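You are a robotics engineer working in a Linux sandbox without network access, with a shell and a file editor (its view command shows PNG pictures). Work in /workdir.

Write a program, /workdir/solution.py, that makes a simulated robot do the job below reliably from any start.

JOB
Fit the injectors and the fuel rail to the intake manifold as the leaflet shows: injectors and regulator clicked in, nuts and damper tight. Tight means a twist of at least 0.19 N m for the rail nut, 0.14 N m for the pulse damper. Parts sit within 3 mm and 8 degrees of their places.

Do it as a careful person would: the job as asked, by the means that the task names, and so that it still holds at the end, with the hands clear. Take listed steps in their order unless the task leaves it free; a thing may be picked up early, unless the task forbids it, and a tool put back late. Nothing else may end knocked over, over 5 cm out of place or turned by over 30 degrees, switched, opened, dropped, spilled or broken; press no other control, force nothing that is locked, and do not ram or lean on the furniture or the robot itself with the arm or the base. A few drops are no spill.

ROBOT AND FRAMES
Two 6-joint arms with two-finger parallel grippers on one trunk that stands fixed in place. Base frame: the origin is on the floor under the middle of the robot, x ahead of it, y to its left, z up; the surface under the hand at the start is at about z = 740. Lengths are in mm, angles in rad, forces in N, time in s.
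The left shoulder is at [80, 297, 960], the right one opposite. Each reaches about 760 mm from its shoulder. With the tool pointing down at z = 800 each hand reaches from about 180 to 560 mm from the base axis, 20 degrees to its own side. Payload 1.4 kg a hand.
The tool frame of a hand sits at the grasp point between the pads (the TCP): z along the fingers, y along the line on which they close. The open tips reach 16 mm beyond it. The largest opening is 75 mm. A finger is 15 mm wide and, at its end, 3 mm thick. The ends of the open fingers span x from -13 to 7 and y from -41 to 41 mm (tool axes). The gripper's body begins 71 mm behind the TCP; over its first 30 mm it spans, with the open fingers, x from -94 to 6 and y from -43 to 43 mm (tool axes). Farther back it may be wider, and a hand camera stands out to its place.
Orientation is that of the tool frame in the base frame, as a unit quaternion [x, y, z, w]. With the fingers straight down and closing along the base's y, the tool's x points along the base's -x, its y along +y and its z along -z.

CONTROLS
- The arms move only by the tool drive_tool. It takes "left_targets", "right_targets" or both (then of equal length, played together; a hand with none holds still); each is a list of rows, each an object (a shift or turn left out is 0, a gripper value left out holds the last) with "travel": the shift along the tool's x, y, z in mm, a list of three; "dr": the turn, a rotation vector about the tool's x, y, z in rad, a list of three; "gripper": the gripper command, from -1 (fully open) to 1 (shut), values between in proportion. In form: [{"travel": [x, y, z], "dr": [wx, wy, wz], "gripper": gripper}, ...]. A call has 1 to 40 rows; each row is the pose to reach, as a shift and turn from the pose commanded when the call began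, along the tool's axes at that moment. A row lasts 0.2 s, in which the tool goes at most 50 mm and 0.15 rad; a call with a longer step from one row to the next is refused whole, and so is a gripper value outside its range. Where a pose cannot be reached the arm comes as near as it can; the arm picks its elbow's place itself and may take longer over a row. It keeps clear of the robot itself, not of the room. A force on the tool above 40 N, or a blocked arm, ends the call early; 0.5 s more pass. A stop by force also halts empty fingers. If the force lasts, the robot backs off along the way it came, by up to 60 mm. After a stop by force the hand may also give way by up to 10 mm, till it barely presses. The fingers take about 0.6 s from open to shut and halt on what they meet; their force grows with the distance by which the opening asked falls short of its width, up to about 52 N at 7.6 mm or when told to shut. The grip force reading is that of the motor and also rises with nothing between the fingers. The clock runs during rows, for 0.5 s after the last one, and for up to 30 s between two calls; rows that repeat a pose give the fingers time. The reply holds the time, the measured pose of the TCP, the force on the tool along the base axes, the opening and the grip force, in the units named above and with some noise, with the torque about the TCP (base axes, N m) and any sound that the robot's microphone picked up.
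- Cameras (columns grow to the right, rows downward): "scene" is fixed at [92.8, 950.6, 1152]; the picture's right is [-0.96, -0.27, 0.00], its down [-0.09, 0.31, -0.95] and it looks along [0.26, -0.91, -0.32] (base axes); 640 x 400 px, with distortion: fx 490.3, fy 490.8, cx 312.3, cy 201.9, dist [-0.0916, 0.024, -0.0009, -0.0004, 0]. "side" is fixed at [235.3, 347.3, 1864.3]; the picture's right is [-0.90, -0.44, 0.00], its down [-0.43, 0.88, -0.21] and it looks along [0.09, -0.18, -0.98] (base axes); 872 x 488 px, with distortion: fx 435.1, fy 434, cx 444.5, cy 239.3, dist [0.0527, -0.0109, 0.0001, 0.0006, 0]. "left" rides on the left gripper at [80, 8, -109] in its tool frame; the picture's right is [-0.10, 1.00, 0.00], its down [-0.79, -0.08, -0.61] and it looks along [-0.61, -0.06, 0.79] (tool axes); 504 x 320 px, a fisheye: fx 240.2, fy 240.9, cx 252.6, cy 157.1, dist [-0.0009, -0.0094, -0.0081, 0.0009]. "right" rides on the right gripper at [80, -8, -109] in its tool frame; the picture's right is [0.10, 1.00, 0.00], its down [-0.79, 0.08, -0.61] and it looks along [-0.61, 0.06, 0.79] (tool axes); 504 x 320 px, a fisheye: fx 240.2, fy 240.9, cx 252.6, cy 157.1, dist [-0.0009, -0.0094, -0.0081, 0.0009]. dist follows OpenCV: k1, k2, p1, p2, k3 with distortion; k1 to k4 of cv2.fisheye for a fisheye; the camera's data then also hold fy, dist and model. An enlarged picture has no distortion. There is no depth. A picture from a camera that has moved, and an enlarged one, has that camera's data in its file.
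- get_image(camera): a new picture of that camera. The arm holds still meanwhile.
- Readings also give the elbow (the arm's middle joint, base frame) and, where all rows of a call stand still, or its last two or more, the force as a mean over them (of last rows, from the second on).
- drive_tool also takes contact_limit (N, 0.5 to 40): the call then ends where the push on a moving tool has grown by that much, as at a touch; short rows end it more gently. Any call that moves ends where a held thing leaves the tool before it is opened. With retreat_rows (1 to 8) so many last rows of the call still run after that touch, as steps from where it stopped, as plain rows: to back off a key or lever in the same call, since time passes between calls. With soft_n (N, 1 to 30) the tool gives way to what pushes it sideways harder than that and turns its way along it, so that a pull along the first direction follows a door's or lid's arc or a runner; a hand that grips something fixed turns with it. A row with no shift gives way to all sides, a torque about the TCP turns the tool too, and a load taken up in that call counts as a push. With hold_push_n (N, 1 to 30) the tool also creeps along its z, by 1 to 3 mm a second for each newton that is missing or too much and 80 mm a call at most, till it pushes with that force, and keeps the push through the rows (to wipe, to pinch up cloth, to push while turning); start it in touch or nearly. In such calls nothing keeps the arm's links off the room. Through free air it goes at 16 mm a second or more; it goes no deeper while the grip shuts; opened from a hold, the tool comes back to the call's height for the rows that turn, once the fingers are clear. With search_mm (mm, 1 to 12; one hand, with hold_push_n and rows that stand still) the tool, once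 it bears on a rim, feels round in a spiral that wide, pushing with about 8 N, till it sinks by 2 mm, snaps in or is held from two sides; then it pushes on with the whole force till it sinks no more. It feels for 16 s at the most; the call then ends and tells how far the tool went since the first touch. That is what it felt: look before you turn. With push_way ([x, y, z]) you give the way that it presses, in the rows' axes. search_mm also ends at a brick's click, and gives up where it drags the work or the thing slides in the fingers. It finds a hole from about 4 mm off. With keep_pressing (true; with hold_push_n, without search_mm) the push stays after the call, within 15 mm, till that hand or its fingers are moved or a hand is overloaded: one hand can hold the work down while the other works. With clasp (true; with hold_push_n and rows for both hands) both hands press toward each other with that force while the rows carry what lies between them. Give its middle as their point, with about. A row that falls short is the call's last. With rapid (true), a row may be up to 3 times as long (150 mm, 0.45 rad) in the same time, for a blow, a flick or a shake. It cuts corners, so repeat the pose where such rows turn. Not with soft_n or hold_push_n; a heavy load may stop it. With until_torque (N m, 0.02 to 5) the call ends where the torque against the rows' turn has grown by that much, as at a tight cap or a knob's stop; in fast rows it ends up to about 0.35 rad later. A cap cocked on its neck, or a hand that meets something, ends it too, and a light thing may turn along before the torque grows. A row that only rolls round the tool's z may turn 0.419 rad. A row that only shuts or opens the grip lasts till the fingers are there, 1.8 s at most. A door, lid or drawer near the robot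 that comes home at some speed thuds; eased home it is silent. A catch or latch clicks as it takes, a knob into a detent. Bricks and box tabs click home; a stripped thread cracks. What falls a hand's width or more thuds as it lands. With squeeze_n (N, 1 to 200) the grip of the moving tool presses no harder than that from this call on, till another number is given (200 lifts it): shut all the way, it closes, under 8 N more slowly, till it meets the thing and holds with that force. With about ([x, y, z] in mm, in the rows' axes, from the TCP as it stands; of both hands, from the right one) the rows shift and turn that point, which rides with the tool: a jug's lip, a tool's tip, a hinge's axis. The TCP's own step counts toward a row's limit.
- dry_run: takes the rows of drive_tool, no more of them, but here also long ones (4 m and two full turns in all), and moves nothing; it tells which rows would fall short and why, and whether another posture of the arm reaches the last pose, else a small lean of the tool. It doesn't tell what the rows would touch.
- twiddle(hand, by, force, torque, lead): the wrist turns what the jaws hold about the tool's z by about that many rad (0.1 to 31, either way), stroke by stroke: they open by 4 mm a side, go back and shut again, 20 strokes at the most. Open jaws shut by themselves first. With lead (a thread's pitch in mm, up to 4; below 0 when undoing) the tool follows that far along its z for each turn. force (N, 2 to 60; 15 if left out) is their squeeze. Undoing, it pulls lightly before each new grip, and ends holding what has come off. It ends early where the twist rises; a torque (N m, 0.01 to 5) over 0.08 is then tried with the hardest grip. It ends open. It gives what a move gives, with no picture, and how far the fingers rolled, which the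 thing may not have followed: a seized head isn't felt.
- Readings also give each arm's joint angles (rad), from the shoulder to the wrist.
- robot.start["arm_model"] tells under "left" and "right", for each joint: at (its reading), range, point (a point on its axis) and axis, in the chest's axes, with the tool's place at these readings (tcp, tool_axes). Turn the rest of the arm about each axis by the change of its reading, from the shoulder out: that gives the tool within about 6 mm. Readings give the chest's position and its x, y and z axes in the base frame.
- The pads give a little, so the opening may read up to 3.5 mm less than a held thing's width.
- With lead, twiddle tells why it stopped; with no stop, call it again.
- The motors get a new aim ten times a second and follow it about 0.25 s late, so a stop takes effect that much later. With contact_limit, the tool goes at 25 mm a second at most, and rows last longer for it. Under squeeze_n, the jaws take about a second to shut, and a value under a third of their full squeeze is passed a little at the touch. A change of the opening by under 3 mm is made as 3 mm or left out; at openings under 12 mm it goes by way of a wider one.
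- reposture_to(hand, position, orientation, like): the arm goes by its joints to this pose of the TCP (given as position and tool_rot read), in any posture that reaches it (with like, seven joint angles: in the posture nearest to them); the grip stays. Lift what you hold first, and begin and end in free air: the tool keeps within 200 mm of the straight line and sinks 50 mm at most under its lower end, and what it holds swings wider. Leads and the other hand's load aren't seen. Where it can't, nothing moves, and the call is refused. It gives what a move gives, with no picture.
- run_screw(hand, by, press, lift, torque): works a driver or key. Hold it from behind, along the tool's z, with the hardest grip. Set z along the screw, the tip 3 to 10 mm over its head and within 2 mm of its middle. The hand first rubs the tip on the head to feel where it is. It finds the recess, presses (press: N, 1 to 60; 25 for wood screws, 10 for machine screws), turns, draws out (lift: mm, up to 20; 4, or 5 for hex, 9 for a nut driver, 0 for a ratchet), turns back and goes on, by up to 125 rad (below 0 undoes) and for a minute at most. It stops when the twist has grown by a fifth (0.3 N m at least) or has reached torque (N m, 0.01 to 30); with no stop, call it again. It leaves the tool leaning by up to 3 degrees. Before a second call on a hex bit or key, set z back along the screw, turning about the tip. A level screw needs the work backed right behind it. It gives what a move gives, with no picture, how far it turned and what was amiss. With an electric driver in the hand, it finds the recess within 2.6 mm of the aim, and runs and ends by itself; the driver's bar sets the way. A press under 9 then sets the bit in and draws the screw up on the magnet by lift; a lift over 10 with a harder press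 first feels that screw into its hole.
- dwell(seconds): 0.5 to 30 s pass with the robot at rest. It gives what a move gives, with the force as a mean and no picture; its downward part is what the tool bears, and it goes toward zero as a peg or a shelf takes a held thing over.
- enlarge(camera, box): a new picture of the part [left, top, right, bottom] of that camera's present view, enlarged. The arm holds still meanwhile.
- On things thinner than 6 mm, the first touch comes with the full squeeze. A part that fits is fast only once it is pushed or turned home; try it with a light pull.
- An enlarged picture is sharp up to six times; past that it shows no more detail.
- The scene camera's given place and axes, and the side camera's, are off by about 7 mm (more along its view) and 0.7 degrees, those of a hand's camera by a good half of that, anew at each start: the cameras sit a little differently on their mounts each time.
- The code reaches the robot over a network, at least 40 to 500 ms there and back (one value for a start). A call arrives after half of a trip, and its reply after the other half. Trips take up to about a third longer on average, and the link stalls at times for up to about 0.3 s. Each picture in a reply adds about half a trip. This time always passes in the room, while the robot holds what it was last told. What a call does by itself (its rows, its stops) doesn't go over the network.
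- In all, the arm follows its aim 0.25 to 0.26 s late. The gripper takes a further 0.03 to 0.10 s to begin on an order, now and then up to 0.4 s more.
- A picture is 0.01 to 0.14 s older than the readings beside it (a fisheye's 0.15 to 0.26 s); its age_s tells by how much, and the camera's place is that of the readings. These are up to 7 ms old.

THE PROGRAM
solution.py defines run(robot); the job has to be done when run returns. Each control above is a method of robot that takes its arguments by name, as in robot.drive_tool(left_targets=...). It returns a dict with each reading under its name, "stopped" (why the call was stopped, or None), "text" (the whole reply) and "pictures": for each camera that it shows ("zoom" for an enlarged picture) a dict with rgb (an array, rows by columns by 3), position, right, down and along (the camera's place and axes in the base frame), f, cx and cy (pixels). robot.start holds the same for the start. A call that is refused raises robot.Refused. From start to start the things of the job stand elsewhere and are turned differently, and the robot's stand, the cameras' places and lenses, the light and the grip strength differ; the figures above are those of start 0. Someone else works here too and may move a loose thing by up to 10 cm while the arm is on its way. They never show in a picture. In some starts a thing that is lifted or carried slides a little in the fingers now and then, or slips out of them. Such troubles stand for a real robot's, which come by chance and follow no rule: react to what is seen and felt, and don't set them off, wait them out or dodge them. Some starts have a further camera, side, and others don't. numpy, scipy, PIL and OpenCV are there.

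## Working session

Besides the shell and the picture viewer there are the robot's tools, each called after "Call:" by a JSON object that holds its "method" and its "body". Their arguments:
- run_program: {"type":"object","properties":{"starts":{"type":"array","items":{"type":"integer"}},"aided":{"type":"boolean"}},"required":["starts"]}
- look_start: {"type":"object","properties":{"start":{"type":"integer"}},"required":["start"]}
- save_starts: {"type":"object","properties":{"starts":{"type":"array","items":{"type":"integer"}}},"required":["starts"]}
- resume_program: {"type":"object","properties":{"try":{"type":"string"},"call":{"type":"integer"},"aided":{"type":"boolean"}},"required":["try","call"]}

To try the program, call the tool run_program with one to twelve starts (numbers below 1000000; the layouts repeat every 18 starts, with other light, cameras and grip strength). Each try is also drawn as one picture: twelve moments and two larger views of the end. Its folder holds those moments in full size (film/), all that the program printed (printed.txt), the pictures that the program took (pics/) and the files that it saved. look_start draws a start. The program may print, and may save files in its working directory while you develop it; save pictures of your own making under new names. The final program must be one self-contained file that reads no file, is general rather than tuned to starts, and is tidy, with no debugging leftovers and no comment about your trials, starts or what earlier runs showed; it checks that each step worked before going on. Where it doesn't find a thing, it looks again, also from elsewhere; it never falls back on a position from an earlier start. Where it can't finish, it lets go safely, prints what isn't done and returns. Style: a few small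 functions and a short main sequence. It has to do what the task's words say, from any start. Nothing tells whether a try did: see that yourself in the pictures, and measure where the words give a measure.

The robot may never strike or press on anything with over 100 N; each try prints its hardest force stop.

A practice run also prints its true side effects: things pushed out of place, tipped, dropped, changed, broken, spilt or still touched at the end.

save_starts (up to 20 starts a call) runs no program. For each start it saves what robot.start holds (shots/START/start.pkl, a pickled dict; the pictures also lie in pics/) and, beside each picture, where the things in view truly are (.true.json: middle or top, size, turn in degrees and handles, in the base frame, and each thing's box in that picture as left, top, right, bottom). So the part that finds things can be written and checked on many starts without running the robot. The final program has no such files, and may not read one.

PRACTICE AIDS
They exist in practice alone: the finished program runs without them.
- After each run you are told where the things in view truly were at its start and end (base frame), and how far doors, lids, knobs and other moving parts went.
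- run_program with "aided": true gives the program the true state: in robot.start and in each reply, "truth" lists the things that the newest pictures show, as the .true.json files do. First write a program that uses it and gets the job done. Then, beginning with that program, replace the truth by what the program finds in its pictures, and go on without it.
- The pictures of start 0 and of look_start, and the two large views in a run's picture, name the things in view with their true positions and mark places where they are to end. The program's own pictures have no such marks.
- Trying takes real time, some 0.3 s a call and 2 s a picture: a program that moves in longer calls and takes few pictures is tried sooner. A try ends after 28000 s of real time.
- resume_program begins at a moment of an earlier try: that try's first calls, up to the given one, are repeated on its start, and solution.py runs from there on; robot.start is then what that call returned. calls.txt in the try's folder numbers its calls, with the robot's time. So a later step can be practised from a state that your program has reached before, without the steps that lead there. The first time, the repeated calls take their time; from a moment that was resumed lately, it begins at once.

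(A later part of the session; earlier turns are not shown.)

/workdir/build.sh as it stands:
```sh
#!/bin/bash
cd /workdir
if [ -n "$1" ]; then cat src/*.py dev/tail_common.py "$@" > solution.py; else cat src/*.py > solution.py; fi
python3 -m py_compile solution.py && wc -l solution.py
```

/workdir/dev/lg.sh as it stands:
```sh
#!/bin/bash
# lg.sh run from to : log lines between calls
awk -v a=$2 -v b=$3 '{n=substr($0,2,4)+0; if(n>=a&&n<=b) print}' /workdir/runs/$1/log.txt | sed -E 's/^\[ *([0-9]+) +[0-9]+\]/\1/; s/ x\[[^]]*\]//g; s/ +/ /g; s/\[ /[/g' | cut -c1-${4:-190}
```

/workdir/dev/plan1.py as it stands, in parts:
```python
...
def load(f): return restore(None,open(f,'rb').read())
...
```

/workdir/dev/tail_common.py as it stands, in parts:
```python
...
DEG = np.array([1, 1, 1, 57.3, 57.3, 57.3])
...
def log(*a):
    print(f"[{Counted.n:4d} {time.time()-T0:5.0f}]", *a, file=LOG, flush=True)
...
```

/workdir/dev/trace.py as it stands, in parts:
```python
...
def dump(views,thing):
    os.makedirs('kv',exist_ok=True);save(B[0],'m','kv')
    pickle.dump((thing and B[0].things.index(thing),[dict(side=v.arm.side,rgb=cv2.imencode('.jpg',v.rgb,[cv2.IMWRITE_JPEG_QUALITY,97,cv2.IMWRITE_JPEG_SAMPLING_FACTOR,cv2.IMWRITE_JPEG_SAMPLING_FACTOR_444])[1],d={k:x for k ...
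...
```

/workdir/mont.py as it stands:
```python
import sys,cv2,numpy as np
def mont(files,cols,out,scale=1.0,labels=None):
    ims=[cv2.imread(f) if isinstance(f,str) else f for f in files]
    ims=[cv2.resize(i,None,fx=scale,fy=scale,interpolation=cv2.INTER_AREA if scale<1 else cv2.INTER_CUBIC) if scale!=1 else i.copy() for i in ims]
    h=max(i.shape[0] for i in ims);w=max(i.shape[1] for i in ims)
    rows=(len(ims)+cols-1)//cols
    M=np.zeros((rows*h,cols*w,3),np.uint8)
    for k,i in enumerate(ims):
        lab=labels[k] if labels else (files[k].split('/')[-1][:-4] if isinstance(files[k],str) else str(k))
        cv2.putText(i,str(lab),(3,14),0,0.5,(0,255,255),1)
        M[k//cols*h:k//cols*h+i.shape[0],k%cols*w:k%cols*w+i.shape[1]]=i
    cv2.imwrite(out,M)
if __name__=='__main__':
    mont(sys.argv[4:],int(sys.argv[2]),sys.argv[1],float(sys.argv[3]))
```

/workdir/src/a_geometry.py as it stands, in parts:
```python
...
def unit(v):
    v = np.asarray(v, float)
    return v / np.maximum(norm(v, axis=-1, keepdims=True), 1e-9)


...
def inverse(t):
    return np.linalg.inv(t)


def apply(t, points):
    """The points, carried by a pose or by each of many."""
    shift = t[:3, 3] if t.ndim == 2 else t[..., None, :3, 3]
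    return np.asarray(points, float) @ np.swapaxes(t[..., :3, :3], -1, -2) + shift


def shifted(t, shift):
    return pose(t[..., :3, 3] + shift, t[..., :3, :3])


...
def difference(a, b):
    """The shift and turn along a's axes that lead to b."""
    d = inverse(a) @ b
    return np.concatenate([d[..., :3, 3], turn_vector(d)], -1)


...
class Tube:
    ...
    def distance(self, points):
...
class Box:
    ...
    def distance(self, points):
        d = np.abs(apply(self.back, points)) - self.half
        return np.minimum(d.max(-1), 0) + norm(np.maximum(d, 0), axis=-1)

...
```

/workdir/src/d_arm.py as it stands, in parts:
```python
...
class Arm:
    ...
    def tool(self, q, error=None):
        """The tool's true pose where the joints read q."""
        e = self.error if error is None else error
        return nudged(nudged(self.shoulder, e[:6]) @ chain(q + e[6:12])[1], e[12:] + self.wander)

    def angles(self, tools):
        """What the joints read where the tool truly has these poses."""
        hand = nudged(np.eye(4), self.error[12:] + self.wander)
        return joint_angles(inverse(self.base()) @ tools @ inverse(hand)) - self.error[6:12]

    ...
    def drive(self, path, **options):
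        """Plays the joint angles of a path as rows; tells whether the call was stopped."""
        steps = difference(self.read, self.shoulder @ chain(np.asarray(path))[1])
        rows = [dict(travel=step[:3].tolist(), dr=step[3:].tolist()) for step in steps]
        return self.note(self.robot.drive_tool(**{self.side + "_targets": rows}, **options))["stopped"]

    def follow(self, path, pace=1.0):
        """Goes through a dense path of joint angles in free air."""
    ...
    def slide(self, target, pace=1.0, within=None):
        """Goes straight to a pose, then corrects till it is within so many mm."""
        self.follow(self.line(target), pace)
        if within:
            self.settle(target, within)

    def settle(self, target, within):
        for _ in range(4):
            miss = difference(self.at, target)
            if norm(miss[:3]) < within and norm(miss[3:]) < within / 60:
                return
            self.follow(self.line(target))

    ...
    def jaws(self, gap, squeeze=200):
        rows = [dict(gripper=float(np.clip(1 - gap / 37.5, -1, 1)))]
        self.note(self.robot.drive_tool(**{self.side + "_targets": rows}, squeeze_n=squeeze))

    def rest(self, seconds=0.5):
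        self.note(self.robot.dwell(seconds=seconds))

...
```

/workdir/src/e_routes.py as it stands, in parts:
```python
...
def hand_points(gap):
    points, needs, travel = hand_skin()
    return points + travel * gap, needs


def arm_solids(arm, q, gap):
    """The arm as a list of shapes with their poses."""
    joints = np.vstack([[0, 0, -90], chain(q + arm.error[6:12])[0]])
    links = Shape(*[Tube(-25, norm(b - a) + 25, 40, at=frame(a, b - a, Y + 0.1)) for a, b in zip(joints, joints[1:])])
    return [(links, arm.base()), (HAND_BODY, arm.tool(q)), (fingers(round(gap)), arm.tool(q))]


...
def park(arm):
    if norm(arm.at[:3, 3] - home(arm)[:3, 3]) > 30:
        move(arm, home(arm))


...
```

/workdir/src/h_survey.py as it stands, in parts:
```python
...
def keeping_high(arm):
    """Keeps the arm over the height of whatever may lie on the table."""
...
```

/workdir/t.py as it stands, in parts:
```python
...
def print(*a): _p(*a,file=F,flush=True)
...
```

View /tmp/m.png

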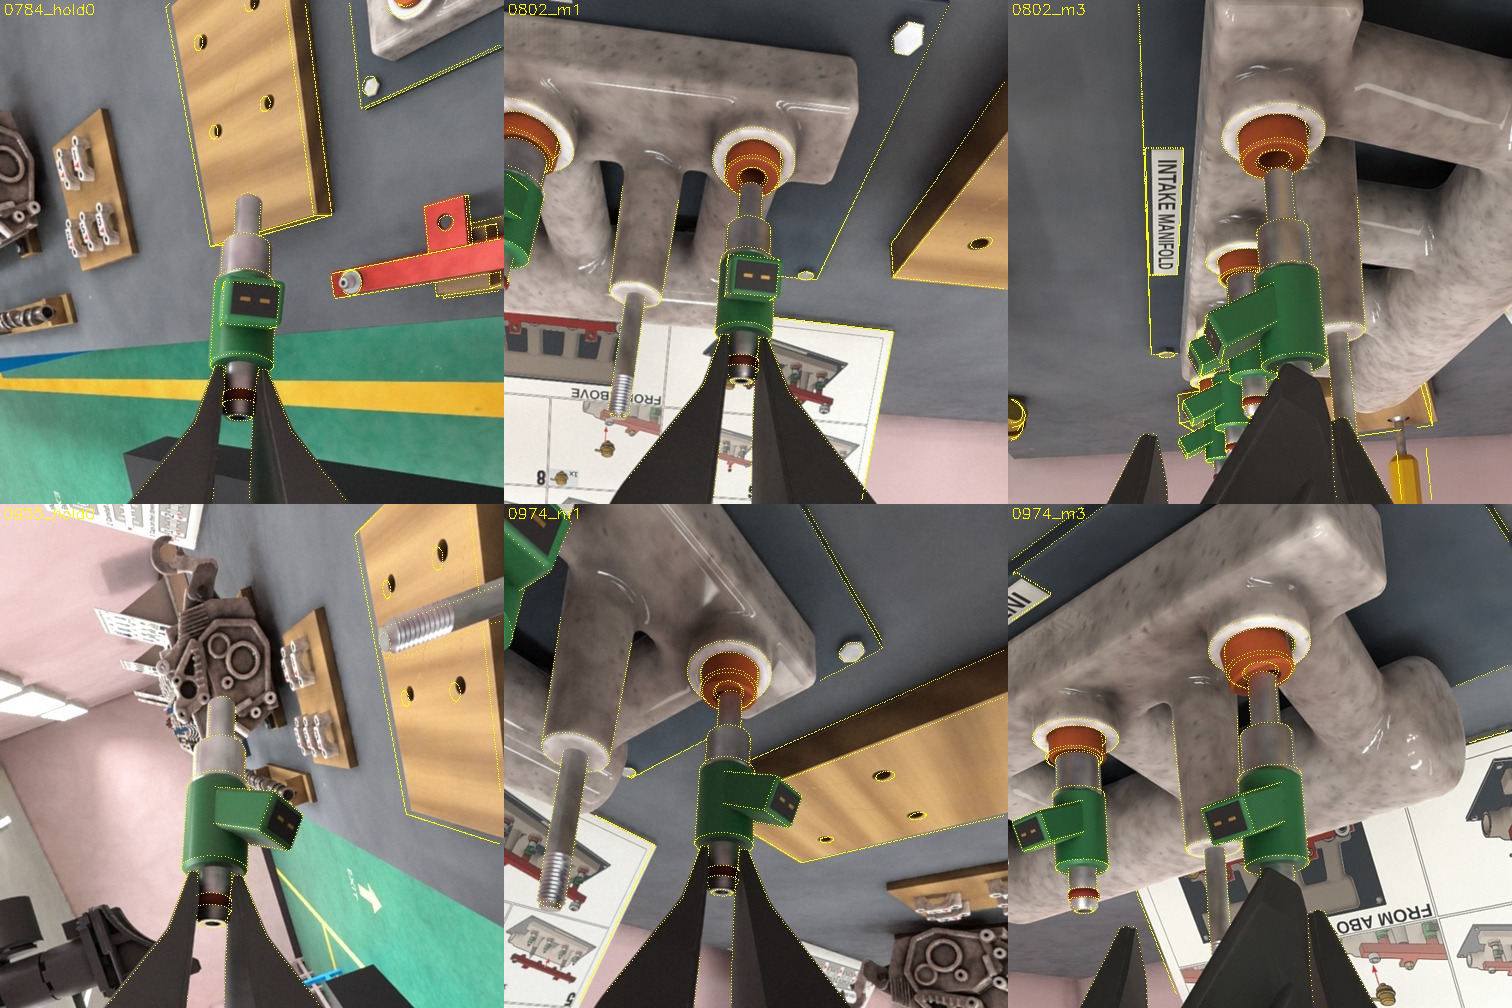

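```bash
cd /workdir; dev/lg.sh 036_start9 770 1190 150 | grep -vE "hold (l|r)" | cut -c1-140 | awk '!/measure/ || (++n%3==0)' | head -70
```

```text
772 look right injector 0.56 moved [-1.4 0.4 -1.8] [44.1 -11.1 5.9] z[-0.02 0.67 0.74]
779 look right injector 0.53 moved [-1.6 2.4 0.6] [43.2 -6. 3.9] z[-0.01 0.66 0.76]
780 !! drive_tool None {} ['heard: pop']
780 FORCE r F [-33.8 -15.6 13.5] gap 30.8 [21. 24.2 47.2]
780 TROUBLE the right arm was stopped on its way <follow <follow_ <slide <grip <pick_up <fetch <fit_part <carry_out
783 !! drive_tool stopped in row 1 (right hand): the force on the tool passed its limit at 87 N (the readings are from after the stop); the 
784 recovered None
784 grip right injector h72 t1.50 [43.2 -6. 3.9] z[-0.01 0.66 0.76]
788 look right injector 0.10 moved [0. 0. 0.] [43.2 -6. 3.9] z[-0.01 0.66 0.76]
788 TROUBLE the injector is not where it was <look <grip <pick_up <fetch <fit_part <carry_out
792 recovered [510.77 -33.13 772.85]
792 LOOK_FOR injector [510.77 -33.13 772.85]
805 inspect injector [516. -32. 756.] 0.31 [-2.9 66.9 34.9] z[0.55 -0.79 -0.26]
813 inspect injector [493. -38. 788.] 0.33 [52.5 -26.2 46.7] z[-0.51 0.86 -0.07]
827 inspect injector [503. -35. 781.] 0.41 [54.2 -7.8 0.2] z[-0.42 0.33 0.84]
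841 inspect injector [524. -45. 756.] 0.31 [2.5 34.3 62.4] z[0.57 -0.54 -0.62]
883 inspect injector [504. -38. 779.] 0.36 [48. -28.8 61.7] z[-0.39 0.87 -0.3 ]
892 inspect injector [520. -28. 756.] 0.29 [12.3 -3.9 17.9] z[0.67 0.74 0. ]
933 inspect injector [488. -40. 788.] 0.30 [46.7 -20.6 40.7] z[-0.32 0.9 -0.28]
941 inspect injector [519. -29. 756.] 0.28 [41.1 -21.4 35.9] z[-0.18 0.98 -0.03]
983 inspect injector [547. -30. 765.] 0.24 [31.4 78.9 26.9] z[0.35 -0.94 -0.06]
991 inspect injector [509. -39. 780.] 0.63 [46.2 -4.8 9.5] z[-0.39 0.33 0.86]
991 grip right injector h72 t0.30 [46.2 -4.8 9.5] z[-0.39 0.33 0.86]
995 look right injector 0.58 moved [2. -0.8 -0.9] [48.3 -5.2 8.5] z[-0.39 0.32 0.86]
999 look right injector 0.56 moved [-0.4 0.2 -0.6] [47.6 -5.1 7.7] z[-0.38 0.32 0.87]
1005 gripped r F [-1. -0.4 0. ] gap 9.7 [20.5 18.9 70.7]
1011 grip left injector h27 t1.50 [-61.1 32.6 230.3] z[-0.77 -0.57 0.29]
1015 look left injector 0.56 moved [0.5 -1.6 -0.6] [-61.5 32.3 230.7] z[-0.75 -0.61 0.27]
1019 look left injector 0.61 moved [-1. -1.6 -0.6] [-62.3 30.4 230.3] z[-0.75 -0.6 0.26]
1025 gripped l F [0.9 -0.9 0.1] gap 15.8 [-82.4 13.8 236.9]
1033 grip right injector h72 t0.60 [-43.3 136.9 270. ] z[-0.56 -0.53 0.64]
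1038 look right injector 0.63 moved [2.4 0.1 0.1] [-41.4 137.8 270.4] z[-0.55 -0.55 0.63]
1044 look right injector 0.64 moved [0. 0.2 -0.1] [-41.4 138. 270.3] z[-0.55 -0.55 0.63]
1047 gripped r F [-1. -0.7 -0.6] gap 10.1 [-81.5 98.5 315.4]
1082 measure 0.57 0.7s r[-0.5 0.4 -0.7] l[-0. 0.1 -0.2] hold[-0.1 -0.2 -0.1 -0.3 0.2 0.5] [0.6 132.2 57.1] z[0. 0. 1.]
1083 push4 r F [-3.7 -3.6 5.3] gap 10.1 load [5.9 136.8 52.8] z[-0.02 -0.01 1. ]
1084 press6 False r F [0.5 -0.8 6.7] gap 10.1 load [5.6 138.3 52.8] z[-0.02 -0.01 1. ]
1085 push3 r F [-0.4 -0.9 4.6] gap 10.1 load [6. 138.3 52.9] z[-0.02 -0.01 1. ]
1109 push4 r F [-1.7 -1.7 6.3] gap 10.1 load [3.1 135.3 53. ] z[-0.01 -0.01 1. ]
1110 press6 False r F [-3.6 -3.3 4.7] gap 10.1 load [3.4 136.2 52.9] z[-0.01 -0.01 1. ]
1111 push3 r F [-1.3 -0.8 4.3] gap 10.1 load [3.7 136.8 53.4] z[-0.01 -0.01 1. ]
1112 push5 {'search_mm': 3} r F [3.1 3. 6.6] gap 10.1 load [7.8 138.1 53.4] z[-0.03 -0.05 1. ]
1124 measure 0.58 1.0s r[1.1 -1.1 0.5] l[0.2 -0.1 -0.8] hold[-1.5 -1.5 0. -1.2 1.1 -0.8] [1.5 128.5 66.6] z[0.01 0.02 1. ]
1135 push4 r F [-1.1 0.1 5.6] gap 10.1 load [3.4 139. 52.4] z[-0.01 -0.02 1. ]
1136 press6 False r F [-3.7 -3.5 -0.3] gap 10.1 load [5. 141.5 50.1] z[-0.01 -0.03 1. ]
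1137 push3 r F [0.5 1.6 5.6] gap 10.1 load [5.6 143.1 47.4] z[-0.02 -0.03 1. ]
1138 press6 False r F [2. 1.2 9.5] gap 10.1 load [5.7 143.1 47.3] z[-0.02 -0.03 1. ]
1139 push3 r F [1. 1.4 4.7] gap 10.1 load [5.5 143.2 47.4] z[-0.02 -0.04 1. ]
1140 push5 {'search_mm': 3} r F [-3.6 -2.7 7.4] gap 10.1 load [5.5 146.6 46.3] z[-0.05 -0.05 1. ]
1163 measure 0.57 1.1s r[0.3 -1. 0.1] l[-0.3 0. 0.1] hold[-0.1 -0.2 0.1 0.1 0. -0.7] [1.7 130.9 59.3] z[-0.01 -0.01 1. ]
1172 push4 r F [-1.9 -0.4 4.9] gap 10.1 load [0.1 132.6 37. ] z[0.01 0. 1. ]
1173 press6 False r F [-5. -3.4 3.2] gap 10.1 load [-0.2 132.6 37. ] z[0.01 0.01 1. ]
1174 push3 r F [-0.1 -1.5 5.7] gap 10.1 load [-0. 132.8 37. ] z[0. 0. 1.]
1175 !! drive_tool None {} ['heard: snap', 'stops so far: 1, the hardest at 87 N']
1175 press23 True r F [-6.1 -5.1 1.7] gap 10.1 load [-1.7 131.6 35.8] z[0.01 0.01 1. ]
1185 seated True 2 true [466.0, 82.0, 816.0] -89.0 0
1185 FITTED injector 2286s
1186 grip right spacer h27 t0.45 [-74.6 -287.7 26.2] z[0.02 0.01 1. ]
1190 look right spacer 0.73 moved [-1.3 -0.4 -0.4] [-75.5 -287.8 25.8] z[-0.01 -0.01 1. ]
```

```bash
cd /workdir; ls runs/036_start9/ov | awk '$0>"1050" && $0<"1170"' | tr '\n' ' '; python3 mont.py /tmp/m.png 4 0.75 runs/036_start9/ov/{0772_look,0779_look,1082_m1,1082_m3,1124_m1,1124_m3,1163_m1,1163_m3}.jpg;  dev/lg.sh 036_start9 1047 1135 150 | grep measure
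```

```text
1052_hold0.jpg 1060_m1.jpg 1060_m3.jpg 1071_m1.jpg 1071_m3.jpg 1082_m1.jpg 1082_m3.jpg 1097_m1.jpg 1097_m3.jpg 1108_m1.jpg 1108_m3.jpg 1124_m1.jpg 1124_m3.jpg 1134_m1.jpg 1134_m3.jpg 1152_m1.jpg 1152_m3.jpg 1163_m1.jpg 1163_m3.jpg 1060 measure 0.58 0.7s r[-0.5 -1.4 -0.3] l[-0.3 -1.4 -1. ] hold[0.8 0.5 -0.7 -0.3 0. 0.4] [1.1 128.8 65. ] z[-0.01 0.01 1. ]
1071 measure 0.57 0.6s r[-0.8 0.7 0.3] l[0. 0.2 -0.4] hold[-0.4 0. 0. 0.1 0.3 -0.7] [0.2 134.2 61.8] z[0. -0.01 1. ]
1082 measure 0.57 0.7s r[-0.5 0.4 -0.7] l[-0. 0.1 -0.2] hold[-0.1 -0.2 -0.1 -0.3 0.2 0.5] [0.6 132.2 57.1] z[0. 0. 1.]
1097 measure 0.58 1.9s r[0.5 -0.8 0.3] l[0.2 0.1 -0.8] hold[0.3 0.2 0. 0.2 -0.4 -0.8] [1.3 130.5 65. ] z[-0.01 -0. 1. ]
1108 measure 0.56 1.4s r[-0.2 0.4 -0.3] l[-0.1 -0. -0.1] hold[-0.4 -0.2 -0. -0.2 0.4 0.4] [0.4 132.2 56.9] z[0.01 0. 1. ]
1124 measure 0.58 1.0s r[1.1 -1.1 0.5] l[0.2 -0.1 -0.8] hold[-1.5 -1.5 0. -1.2 1.1 -0.8] [1.5 128.5 66.6] z[0.01 0.02 1. ]
1134 measure 0.56 1.2s r[-0.5 0.4 0.4] l[-0. -0.2 -0.1] hold[-0.3 -0.2 0. -0.1 0.1 -0. ] [-0.4 133. 59.2] z[0. -0. 1.]
```

View /tmp/m.png

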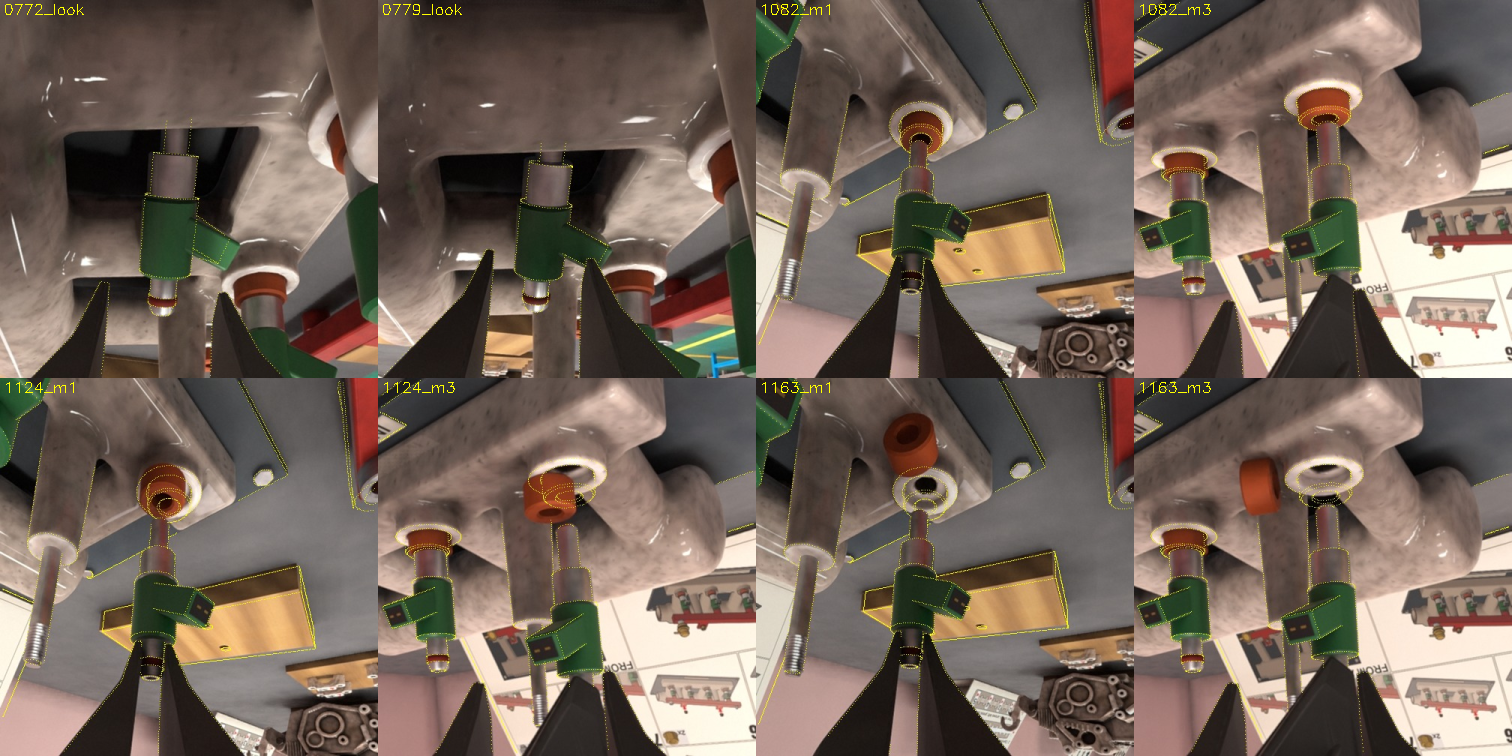

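```bash
cd /workdir; cat > dev/h1.py <<'EOF'
def body(b):
    L,R=b.arms;rb=L.robot;rec=[]
    for a in b.arms:
        with keeping_high(a): park(a)
    def q7(a): return np.array(a.reply[a.side+'_joint angles'])
    for name,a,q in (('far',R,np.array([.75,.9,.95,.7,0.,0.])),('near',R,np.array([.3,.4,1.6,1.0,.3,-.5])),('left',L,np.array([-.6,.7,1.2,.9,.2,.6]))):
        t=a.tool(q);t[2,3]=980;q=a.angles(t)
        a.follow(np.linspace(a.q,q,30));cmd=np.zeros(6)
        seq=[.004]*8+[0]+[-.002]*16+[0,0]+[.002]*16+[-.01,-.01,-.01,.01,.01,.01,-.03,.03]
        for d in seq:
            if d: a.drive([a.q+d]);cmd+=d
            else: a.rest(4)
            rec.append((name,d,cmd.copy(),a.q.copy(),q7(a),a.force.copy(),a.moment.copy()))
        with keeping_high(a): park(a)
    pickle.dump(rec,open('rec.pkl','wb'))
    # self-collision probe
    qr,ql=np.array([1.02,0.86,1.12,1.06,0.5,-1.64]),np.array([-0.17,0.29,1.56,1.1,0.75,1.37])
    up=Z*130
    tl=shifted(L.tool(ql),up);tr=shifted(R.tool(qr),up);goal=shifted(R.tool(np.array([0.95,0.82,1.11,1.1,0.3,-1.88])),up)
    L.jaws(30);R.jaws(10)
    R.follow(np.linspace(R.q,R.angles(goal),40));R.settle(goal,1)
    away=unit((tl[:3,3]-goal[:3,3])*[1,1,0])
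    L.follow(np.linspace(L.q,L.angles(shifted(tl,away*90)),40))
    for d in (90,70,60,50,40,30,20,10,0,-10):
        t=shifted(tl,away*d);L.slide(t,1)
        h,nd=hand_points(30)
        room=min(s.distance(apply(inverse(at)@L.at,h)).min() for s,at in arm_solids(R,R.q,10))
        log(d,'miss',difference(L.at,t)*DEG,'room',room,[l for l in L.reply['text'].split('\n') if not l.startswith(('left','right','chest','time'))],{k:v for k,v in L.reply.items() if not k.startswith(('left','right','chest','time','text','truth'))})
        if room<8: break
    L.slide(shifted(tl,away*90))
EOF
./build.sh dev/trace.py dev/h1.py
```

```text
2199 solution.py
```

Call:
{"method": "run_program", "body": {"starts": [9,7], "aided": true}}

```text
start 9: the program ran to its end; ended at 191 s after 165 calls; force stops 0; side effects: none; picture: runs/037_start9/film.png
truly, at the start (base frame, mm): injector seal middle [503.0, 348.0, 772.0], turned -101.0 degrees; injector seal middle [520.0, 312.0, 772.0], turned -101.0 degrees; injector seal middle [491.0, 285.0, 772.0], turned -101.0 degrees; injector seal middle [508.0, 249.0, 772.0], turned -101.0 degrees; rail spacer middle [402.0, -336.0, 783.0], turned -109.0 degrees; rail spacer middle [385.0, -384.0, 783.0], turned -109.0 degrees; fuel rail middle [356.0, -8.0, 763.0], turned 81.0 degrees; fuel injector middle [383.0, 202.0, 749.0], turned -158.0 degrees; fuel injector middle [511.0, -37.0, 777.0], turned -89.0 degrees; fuel injector middle [576.0, 137.0, 755.0], turned 48.0 degrees; fuel injector middle [393.0, 345.0, 749.0], turned -158.0 degrees; rail nut middle [458.0, -356.0, 771.0], turned -109.0 degrees; rail nut middle [442.0, -403.0, 771.0], turned -109.0 degrees; pressure regulator middle [639.0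, -349.0, 758.0], turned -7.0 degrees; pulse damper middle [400.0, -434.0, 781.0], turned -109.0 degrees; rail rest middle [334.0, 31.0, 754.0], turned -97.0 degrees
truly, at the end (base frame, mm): injector seal middle [503.0, 348.0, 772.0], turned -101.0 degrees; injector seal middle [520.0, 312.0, 772.0], turned -101.0 degrees; injector seal middle [491.0, 285.0, 772.0], turned -101.0 degrees; injector seal middle [508.0, 249.0, 772.0], turned -101.0 degrees; rail spacer middle [402.0, -336.0, 783.0], turned -109.0 degrees; rail spacer middle [385.0, -384.0, 783.0], turned -109.0 degrees; fuel rail middle [356.0, -8.0, 763.0], turned 81.0 degrees; fuel injector middle [383.0, 202.0, 749.0], turned -158.0 degrees; fuel injector middle [511.0, -37.0, 777.0], turned -89.0 degrees; fuel injector middle [576.0, 137.0, 755.0], turned 48.0 degrees; fuel injector middle [393.0, 345.0, 749.0], turned -158.0 degrees; rail nut middle [458.0, -356.0, 771.0], turned -109.0 degrees; rail nut middle [442.0, -403.0, 771.0], turned -109.0 degrees; pressure regulator middle [639.0, -349.0, 758.0], turned -7.0 degrees; pulse damper middle [400.0, -434.0, 781.0], turned -109.0 degrees; yellow nut driver middle [511.0, -466.0, 808.0], turned -109.0 degrees
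 in call
    r = getattr(self.robot, name)(**k)
    return self._answer()
           ~~~~~~~~~~~~^^
Refused: row 1 steps farther than a row can; nothing moved

start 7: the program ran to its end; ended at 188 s after 165 calls; force stops 0; side effects: none; picture: runs/037_start7/film.png
truly, at the start (base frame, mm): injector seal middle [390.0, 398.0, 772.0], turned -90.0 degrees; injector seal middle [414.0, 366.0, 772.0], turned -90.0 degrees; injector seal middle [390.0, 334.0, 772.0], turned -90.0 degrees; injector seal middle [414.0, 302.0, 772.0], turned -90.0 degrees; rail spacer middle [368.0, -203.0, 783.0], turned -93.0 degrees; rail spacer middle [365.0, -253.0, 783.0], turned -93.0 degrees; fuel rail middle [388.0, 76.0, 777.0], turned -99.0 degrees; fuel injector middle [644.0, 369.0, 749.0], turned 126.0 degrees; fuel injector middle [636.0, 483.0, 749.0], turned -46.0 degrees; fuel injector middle [675.0, 302.0, 749.0], turned -8.0 degrees; fuel injector middle [303.0, 406.0, 749.0], turned 105.0 degrees; rail nut middle [428.0, -206.0, 771.0], turned -93.0 degrees; rail nut middle [425.0, -256.0, 771.0], turned -93.0 degrees; pressure regulator middle [444.0, -377.0, 758.0], turned -4.0 degrees; pulse damper middle [392.0, -297.0, 781.0], turned -93.0 degrees; yellow nut driver middle [508.0, -298.0, 808.0], turned -93.0 degrees
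truly, at the end (base frame, mm): injector seal middle [390.0, 398.0, 772.0], turned -90.0 degrees; injector seal middle [414.0, 366.0, 772.0], turned -90.0 degrees; injector seal middle [390.0, 334.0, 772.0], turned -90.0 degrees; injector seal middle [414.0, 302.0, 772.0], turned -90.0 degrees; rail spacer middle [368.0, -203.0, 783.0], turned -93.0 degrees; rail spacer middle [365.0, -253.0, 783.0], turned -93.0 degrees; fuel rail middle [388.0, 76.0, 777.0], turned -99.0 degrees; fuel injector middle [644.0, 369.0, 749.0], turned 126.0 degrees; fuel injector middle [636.0, 483.0, 749.0], turned -46.0 degrees; fuel injector middle [675.0, 302.0, 749.0], turned -8.0 degrees; fuel injector middle [303.0, 406.0, 749.0], turned 105.0 degrees; rail nut middle [428.0, -206.0, 771.0], turned -93.0 degrees; rail nut middle [425.0, -256.0, 771.0], turned -93.0 degrees; pressure regulator middle [444.0, -377.0, 758.0], turned -4.0 degrees; pulse damper middle [392.0, -297.0, 781.0], turned -93.0 degrees; yellow nut driver middle [508.0, -298.0, 808.0], turned -93.0 degrees
 in call
    r = getattr(self.robot, name)(**k)
    return self._answer()
           ~~~~~~~~~~~~^^
Refused: row 1 steps farther than a row can; nothing moved
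```

```bash
cd /workdir; cat runs/037_start9/log.txt | cut -c1-200 | head -30; tail -5 runs/037_start9/calls.txt
```

```text
[ 165    51] Traceback (most recent call last):
  File "solution.py", line 2121, in run
    try: body(bench)
         ~~~~^^^^^^^
  File "solution.py", line 2190, in body
    R.follow(np.linspace(R.q,R.angles(goal),40));R.settle(goal,1)
    ~~~~~~~~^^^^^^^^^^^^^^^^^^^^^^^^^^^^^^^^^^^^
  File "solution.py", line 2133, in follow_
    try: _follow(arm,*a,**k)
         ~~~~~~~^^^^^^^^^^^^
  File "solution.py", line 677, in follow
    if self.drive(chunk) or norm(self.force) > max(before, 24):
       ~~~~~~~~~~^^^^^^^
  File "solution.py", line 665, in drive
    return self.note(self.robot.drive_tool(**{self.side + "_targets": rows}, **options))["stopped"]
                     ~~~~~~~~~~~~~~~~~~~~~^^^^^^^^^^^^^^^^^^^^^^^^^^^^^^^^^^^^^^^^^^^^^
  File "solution.py", line 2030, in call
    r = getattr(self.robot, name)(**k)
    return self._answer()
           ~~~~~~~~~~~~^^
Refused: row 1 steps farther than a row can; nothing moved

160 182.3 s drive_tool
161 186.1 s drive_tool
162 187.1 s drive_tool
163 188.3 s drive_tool
164 190.9 s drive_tool
```

```bash
cd /workdir; cat > /tmp/a.py <<'EOF'
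import pickle,numpy as np
np.set_printoptions(suppress=True,precision=1,linewidth=170)
for run in ('037_start9','037_start7'):
  rec=pickle.load(open(f'runs/{run}/rec.pkl','rb'))
  for name in ('far','near','left'):
    r=[x for x in rec if x[0]==name];q0=r[7][3];c0=r[7][2]
    print(run,name)
    for i,x in enumerate(r):
        if (run=='037_start9' and name=='far' and (i>5 and i<19 or i>23)) or i in (8,24,26,42,45,48,49,50): print(i,x[1],((x[2]-c0)*1e3)[0].round(),(x[3]-q0)*1e3,' lead',((x[2]-c0)-(x[3]-q0))*1e3, x[5] if name=='far' else '')
EOF
python3 /tmp/a.py
```

```text
037_start9 far
6 0.004 -4.0 [ -6.2   2.7 -16.3   5.3 -11.2  -6.8]  lead [ 2.2 -6.7 12.3 -9.3  7.2  2.8] [-2.2 -2.  -0.2]
7 0.004 0.0 [0. 0. 0. 0. 0. 0.]  lead [0. 0. 0. 0. 0. 0.] [-2.2 -3.2  0.7]
8 0 0.0 [  0.3  14.5 -32.7  18.3   0.1   0.2]  lead [ -0.3 -14.5  32.7 -18.3  -0.1  -0.2] [-1.4 -1.1  0. ]
9 -0.002 -2.0 [ -1.8  30.  -67.8  37.6  -0.4   0.3]  lead [ -0.2 -32.   65.8 -39.6  -1.6  -2.3] [1.  0.9 0.2]
10 -0.002 -4.0 [ -4.7  31.5 -65.9  38.7  -0.9   0.2]  lead [  0.7 -35.5  61.9 -42.7  -3.1  -4.2] [ 0.1  1.  -2.1]
11 -0.002 -6.0 [ -7.3  17.3 -45.5  27.5  -9.6  -4.8]  lead [  1.3 -23.3  39.5 -33.5   3.6  -1.2] [ 0.9  1.7 -1.5]
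12 -0.002 -8.0 [ -7.8  24.6 -69.7  31.4  -8.1  -2.8]  lead [ -0.2 -32.6  61.7 -39.4   0.1  -5.2] [ 1.   0.7 -1.3]
13 -0.002 -10.0 [-10.5  21.7 -61.3  25.9  -9.5  -5.2]  lead [  0.5 -31.7  51.3 -35.9  -0.5  -4.8] [ 0.6  1.1 -2.9]
14 -0.002 -12.0 [-12.9  16.8 -66.4  24.5 -12.5 -14.9]  lead [  0.9 -28.8  54.4 -36.5   0.5   2.9] [ 0.4  2.  -1.1]
15 -0.002 -14.0 [-14.7   5.  -49.8  12.5 -13.8 -12.6]  lead [  0.7 -19.   35.8 -26.5  -0.2  -1.4] [ 0.4 -0.1 -0.4]
16 -0.002 -16.0 [-16.6  -0.9 -40.6   1.9 -16.3 -14.7]  lead [  0.6 -15.1  24.6 -17.9   0.3  -1.3] [-0.7 -0.5 -1. ]
17 -0.002 -18.0 [-17.9  -0.2 -51.7   5.4 -16.2 -14.9]  lead [ -0.1 -17.8  33.7 -23.4  -1.8  -3.1] [ 0.5  1.1 -1.7]
18 -0.002 -20.0 [-19.4   9.9 -81.   20.9 -15.1 -14.8]  lead [ -0.6 -29.9  61.  -40.9  -4.9  -5.2] [-0.1  0.4 -1.4]
24 -0.002 -32.0 [-32.4 -19.7 -51.1 -13.6 -29.  -27.7]  lead [  0.4 -12.3  19.1 -18.4  -3.   -4.3] [ 0.7  0.3 -1.1]
25 0 -32.0 [-32.6 -20.3 -50.3 -13.8 -29.1 -27.8]  lead [  0.6 -11.7  18.3 -18.2  -2.9  -4.2] [ 0.7  0.8 -1.4]
26 0 -32.0 [-32.7 -21.  -49.5 -14.  -29.2 -27.9]  lead [  0.7 -11.   17.5 -18.   -2.8  -4.1] [-0.5  0.3 -1.4]
27 0.002 -30.0 [-30.6 -20.4 -47.4 -14.5 -29.3 -27.8]  lead [  0.6  -9.6  17.4 -15.5  -0.7  -2.2] [0.3 0.  0.1]
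28 0.002 -28.0 [-29.5  -2.1 -83.4   4.8 -29.4 -26.6]  lead [  1.5 -25.9  55.4 -32.8   1.4  -1.4] [-0.5 -0.4  1.2]
29 0.002 -26.0 [-28.5  -1.6 -82.9   7.9 -31.3 -28.9]  lead [  2.5 -24.4  56.9 -33.9   5.3   2.9] [-0.2 -0.3  0.5]
30 0.002 -24.0 [-28.3  -9.2 -60.8  -6.6 -31.2 -28.7]  lead [  4.3 -14.8  36.8 -17.4   7.2   4.7] [-1.4 -0.7  1. ]
31 0.002 -22.0 [-27.3  -9.8 -60.7  -1.3 -30.1 -27.3]  lead [  5.3 -12.2  38.7 -20.7   8.1   5.3] [-1.7 -0.6  0.5]
32 0.002 -20.0 [-23.4  -1.9 -61.3   2.1 -26.  -17.2]  lead [  3.4 -18.1  41.3 -22.1   6.   -2.8] [ 0.6  0.5 -0.7]
33 0.002 -18.0 [-19.8   5.4 -75.3   8.9 -20.9 -18.9]  lead [  1.8 -23.4  57.3 -26.9   2.9   0.9] [-0.8 -0.4  0.6]
34 0.002 -16.0 [-19.9  -5.8 -37.3  -2.7 -22.5 -18.9]  lead [  3.9 -10.2  21.3 -13.3   6.5   2.9] [ 0.4 -0.4 -0.3]
35 0.002 -14.0 [-18.7   4.  -47.2   1.9 -22.1 -19.7]  lead [  4.7 -18.   33.2 -15.9   8.1   5.7] [-0.6 -2.2  0.7]
36 0.002 -12.0 [-14.8 -10.9 -11.3 -10.  -17.6  -9.7]  lead [ 2.8 -1.1 -0.7 -2.   5.6 -2.3] [ 2.2  1.4 -0.1]
37 0.002 -10.0 [-14.1  -4.8 -22.4  -3.  -18.5 -10.7]  lead [ 4.1 -5.2 12.4 -7.   8.5  0.7] [-2.  -3.9 -0.2]
38 0.002 -8.0 [ -9.8   4.  -37.3   8.2 -10.9 -12.2]  lead [  1.8 -12.   29.3 -16.2   2.9   4.2] [-0.7 -1.6  0. ]
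39 0.002 -6.0 [ -7.6   1.3 -24.4   4.7 -10.1  -9.5]  lead [  1.6  -7.3  18.4 -10.7   4.1   3.5] [-1.5 -0.8  0.1]
40 0.002 -4.0 [ -5.8   3.9 -27.3   9.8  -7.1  -1.1]  lead [  1.8  -7.9  23.3 -13.8   3.1  -2.9] [1.2 0.8 1.2]
41 0.002 -2.0 [-6.6 -2.5 -6.7 -0.7 -9.5 -3.1]  lead [ 4.6  0.5  4.7 -1.3  7.5  1.1] [0.1 0.  0.9]
42 0.002 0.0 [ -0.5  12.7 -28.   15.4  -0.7  -2.3]  lead [  0.5 -12.7  28.  -15.4   0.7   2.3] [-0.5 -2.1  0.2]
43 -0.01 -10.0 [-10.2  -7.9 -18.2  -4.2 -11.   -4.2]  lead [ 0.2 -2.1  8.2 -5.8  1.  -5.8] [-0.2  0.2  1. ]
44 -0.01 -20.0 [-21.    0.7 -73.2  15.4 -22.3 -17.1]  lead [  1.  -20.7  53.2 -35.4   2.3  -2.9] [ 1.3  1.1 -0.4]
45 -0.01 -30.0 [-29.6 -25.2 -46.4 -16.7 -26.8 -28.3]  lead [ -0.4  -4.8  16.4 -13.3  -3.2  -1.7] [ 0.4  0.7 -1.7]
46 0.01 -20.0 [-23.2 -24.7 -36.6 -23.7 -27.6 -25.6]  lead [ 3.2  4.7 16.6  3.7  7.6  5.6] [-0.6 -0.5  1.1]
47 0.01 -10.0 [-11.9  -6.8 -16.3  -4.5 -13.  -13.8]  lead [ 1.9 -3.2  6.3 -5.5  3.   3.8] [ 4.2  2.5 -0.7]
48 0.01 0.0 [ -4.4  21.8 -50.7  29.1  -9.8   1.9]  lead [  4.4 -21.8  50.7 -29.1   9.8  -1.9] [-0.1 -0.6  1.1]
49 -0.03 -30.0 [-29.9  -7.3 -44.8   6.2 -27.7 -27.5]  lead [ -0.1 -22.7  14.8 -36.2  -2.3  -2.5] [ 2.1  1.3 -1.8]
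50 0.03 0.0 [ -2.2   5.1 -10.7  -1.5  -6.8  -1.3]  lead [ 2.2 -5.1 10.7  1.5  6.8  1.3] [-3.  -2.2 -0.9]
037_start9 near
8 0 0.0 [0. 0. 0. 0. 0. 0.]  lead [0. 0. 0. 0. 0. 0.] 
24 -0.002 -32.0 [-28.1 -25.7 -35.2 -28.6 -23.  -23.7]  lead [-3.9 -6.3  3.2 -3.4 -9.  -8.3] 
26 0 -32.0 [-28.3 -27.3 -33.9 -30.7 -23.5 -26.1]  lead [-3.7 -4.7  1.9 -1.3 -8.5 -5.9] 
42 0.002 0.0 [ 3.4 -4.1  5.5 -0.9  6.3  2.6]  lead [-3.4  4.1 -5.5  0.9 -6.3 -2.6] 
45 -0.01 -30.0 [-27.3 -31.4 -23.8 -30.4 -20.7 -24.3]  lead [-2.7  1.4 -6.2  0.4 -9.3 -5.7] 
48 0.01 0.0 [ 1.6 -3.8  5.7 -6.   4.   0.1]  lead [-1.6  3.8 -5.7  6.  -4.  -0.1] 
49 -0.03 -30.0 [-27.3 -31.8 -21.9 -30.2 -18.5 -24.2]  lead [ -2.7   1.8  -8.1   0.2 -11.5  -5.8] 
50 0.03 0.0 [ 3.4 -4.   4.2 -1.9  8.2  2.2]  lead [-3.4  4.  -4.2  1.9 -8.2 -2.2] 
037_start9 left
8 0 0.0 [ 0.2 -0.5  1.2 -0.7  0.   0.2]  lead [-0.2  0.5 -1.2  0.7 -0.  -0.2] 
24 -0.002 -32.0 [-31.9 -32.4 -27.6 -31.6 -28.7 -27.6]  lead [-0.1  0.4 -4.4 -0.4 -3.3 -4.4] 
26 0 -32.0 [-32.9 -30.2 -31.7 -27.7 -30.9 -28. ]  lead [ 0.9 -1.8 -0.3 -4.3 -1.1 -4. ] 
42 0.002 0.0 [-1.2  1.4 -2.1  2.5  1.6 -1.2]  lead [ 1.2 -1.4  2.1 -2.5 -1.6  1.2] 
45 -0.01 -30.0 [-28.4 -19.7 -47.9 -13.7 -22.5 -29.8]  lead [ -1.6 -10.3  17.9 -16.3  -7.5  -0.2] 
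48 0.01 0.0 [-0.5 -1.9 -0.5  0.5  0.3  2.1]  lead [ 0.5  1.9  0.5 -0.5 -0.3 -2.1] 
49 -0.03 -30.0 [-30.3 -19.6 -47.3 -18.6 -28.5 -28.2]  lead [  0.3 -10.4  17.3 -11.4  -1.5  -1.8] 
50 0.03 0.0 [-1.4  2.5 -4.7  4.1 -1.9  1.9]  lead [ 1.4 -2.5  4.7 -4.1  1.9 -1.9] 
037_start7 far
8 0 0.0 [-0.4  4.2 -8.6  4.4 -0.2 -0.4]  lead [ 0.4 -4.2  8.6 -4.4  0.2  0.4] [-1.6 -1.9  0.1]
24 -0.002 -32.0 [-30.7 -27.9 -37.4 -22.4 -25.  -28. ]  lead [-1.3 -4.1  5.4 -9.6 -7.  -4. ] [ 1.9  1.3 -1. ]
26 0 -32.0 [-31.2 -34.5 -20.1 -35.6 -26.4 -28.1]  lead [ -0.8   2.5 -11.9   3.6  -5.6  -3.9] [0.6 0.7 0.2]
42 0.002 0.0 [-3.7  3.4 -4.   5.1 -5.8 -2.2]  lead [ 3.7 -3.4  4.  -5.1  5.8  2.2] [3.2 2.  0.8]
45 -0.01 -30.0 [-29.6  -0.8 -86.8   7.6 -27.5 -27.3]  lead [ -0.4 -29.2  56.8 -37.6  -2.5  -2.7] [ 2.4  2.4 -0.4]
48 0.01 0.0 [ -0.3  18.5 -41.1  28.2  -1.8   3. ]  lead [  0.3 -18.5  41.1 -28.2   1.8  -3. ] [1.6 0.2 0.8]
49 -0.03 -30.0 [-29.4 -37.2 -13.  -34.4 -26.7 -23.5]  lead [ -0.6   7.2 -17.    4.4  -3.3  -6.5] [ 2.4  3.5 -0.4]
50 0.03 0.0 [ -1.5 -43.8  89.  -45.2  -0.7  -1.3]  lead [  1.5  43.8 -89.   45.2   0.7   1.3] [6.4 5.6 0. ]
037_start7 near
8 0 0.0 [ 0.9  1.5 -4.   2.6  0.3  0.2]  lead [-0.9 -1.5  4.  -2.6 -0.3 -0.2] 
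24 -0.002 -32.0 [-29.  -28.5 -33.8 -29.4 -29.  -26.6]  lead [-3.  -3.5  1.8 -2.6 -3.  -5.4] 
26 0 -32.0 [-29.5 -27.5 -35.6 -28.5 -28.9 -25.2]  lead [-2.5 -4.5  3.6 -3.5 -3.1 -6.8] 
42 0.002 0.0 [-0.1 -7.1  5.9 -1.1 -2.  -3.1]  lead [ 0.1  7.1 -5.9  1.1  2.   3.1] 
45 -0.01 -30.0 [-26.8 -39.2 -15.6 -35.5 -24.6 -29.7]  lead [ -3.2   9.2 -14.4   5.5  -5.4  -0.3] 
48 0.01 0.0 [ 1.1 -9.  10.4 -5.4 -4.1 -2.1]  lead [ -1.1   9.  -10.4   5.4   4.1   2.1] 
49 -0.03 -30.0 [-24.8 -26.4 -30.1 -24.6 -25.7 -25.5]  lead [-5.2 -3.6  0.1 -5.4 -4.3 -4.5] 
50 0.03 0.0 [ 2.1 -5.9  1.2 -1.2 -2.2 -1.5]  lead [-2.1  5.9 -1.2  1.2  2.2  1.5] 
037_start7 left
8 0 0.0 [-0.6 -4.1  9.  -5.4 -2.5 -3.1]  lead [ 0.6  4.1 -9.   5.4  2.5  3.1] 
24 -0.002 -32.0 [-28.9 -31.6 -34.7 -27.8 -28.5 -32.6]  lead [-3.1 -0.4  2.7 -4.2 -3.5  0.6] 
26 0 -32.0 [-29.3 -31.8 -31.9 -28.1 -28.5 -31.1]  lead [-2.7 -0.2 -0.1 -3.9 -3.5 -0.9] 
42 0.002 0.0 [ -0.9 -13.9  27.2 -17.9  -4.5  -3.7]  lead [  0.9  13.9 -27.2  17.9   4.5   3.7] 
45 -0.01 -30.0 [-25.7 -24.  -39.7 -23.2 -26.7 -24.4]  lead [-4.3 -6.   9.7 -6.8 -3.3 -5.6] 
48 0.01 0.0 [  4.6 -16.   30.4 -20.2   4.6  -2.9]  lead [ -4.6  16.  -30.4  20.2  -4.6   2.9] 
49 -0.03 -30.0 [-27.4 -33.7 -13.5 -41.9 -26.8 -23.5]  lead [ -2.6   3.7 -16.5  11.9  -3.2  -6.5] 
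50 0.03 0.0 [ 1.1 -0.  -3.3  0.9  1.8 -3.9]  lead [-1.1  0.   3.3 -0.9 -1.8  3.9] 
```

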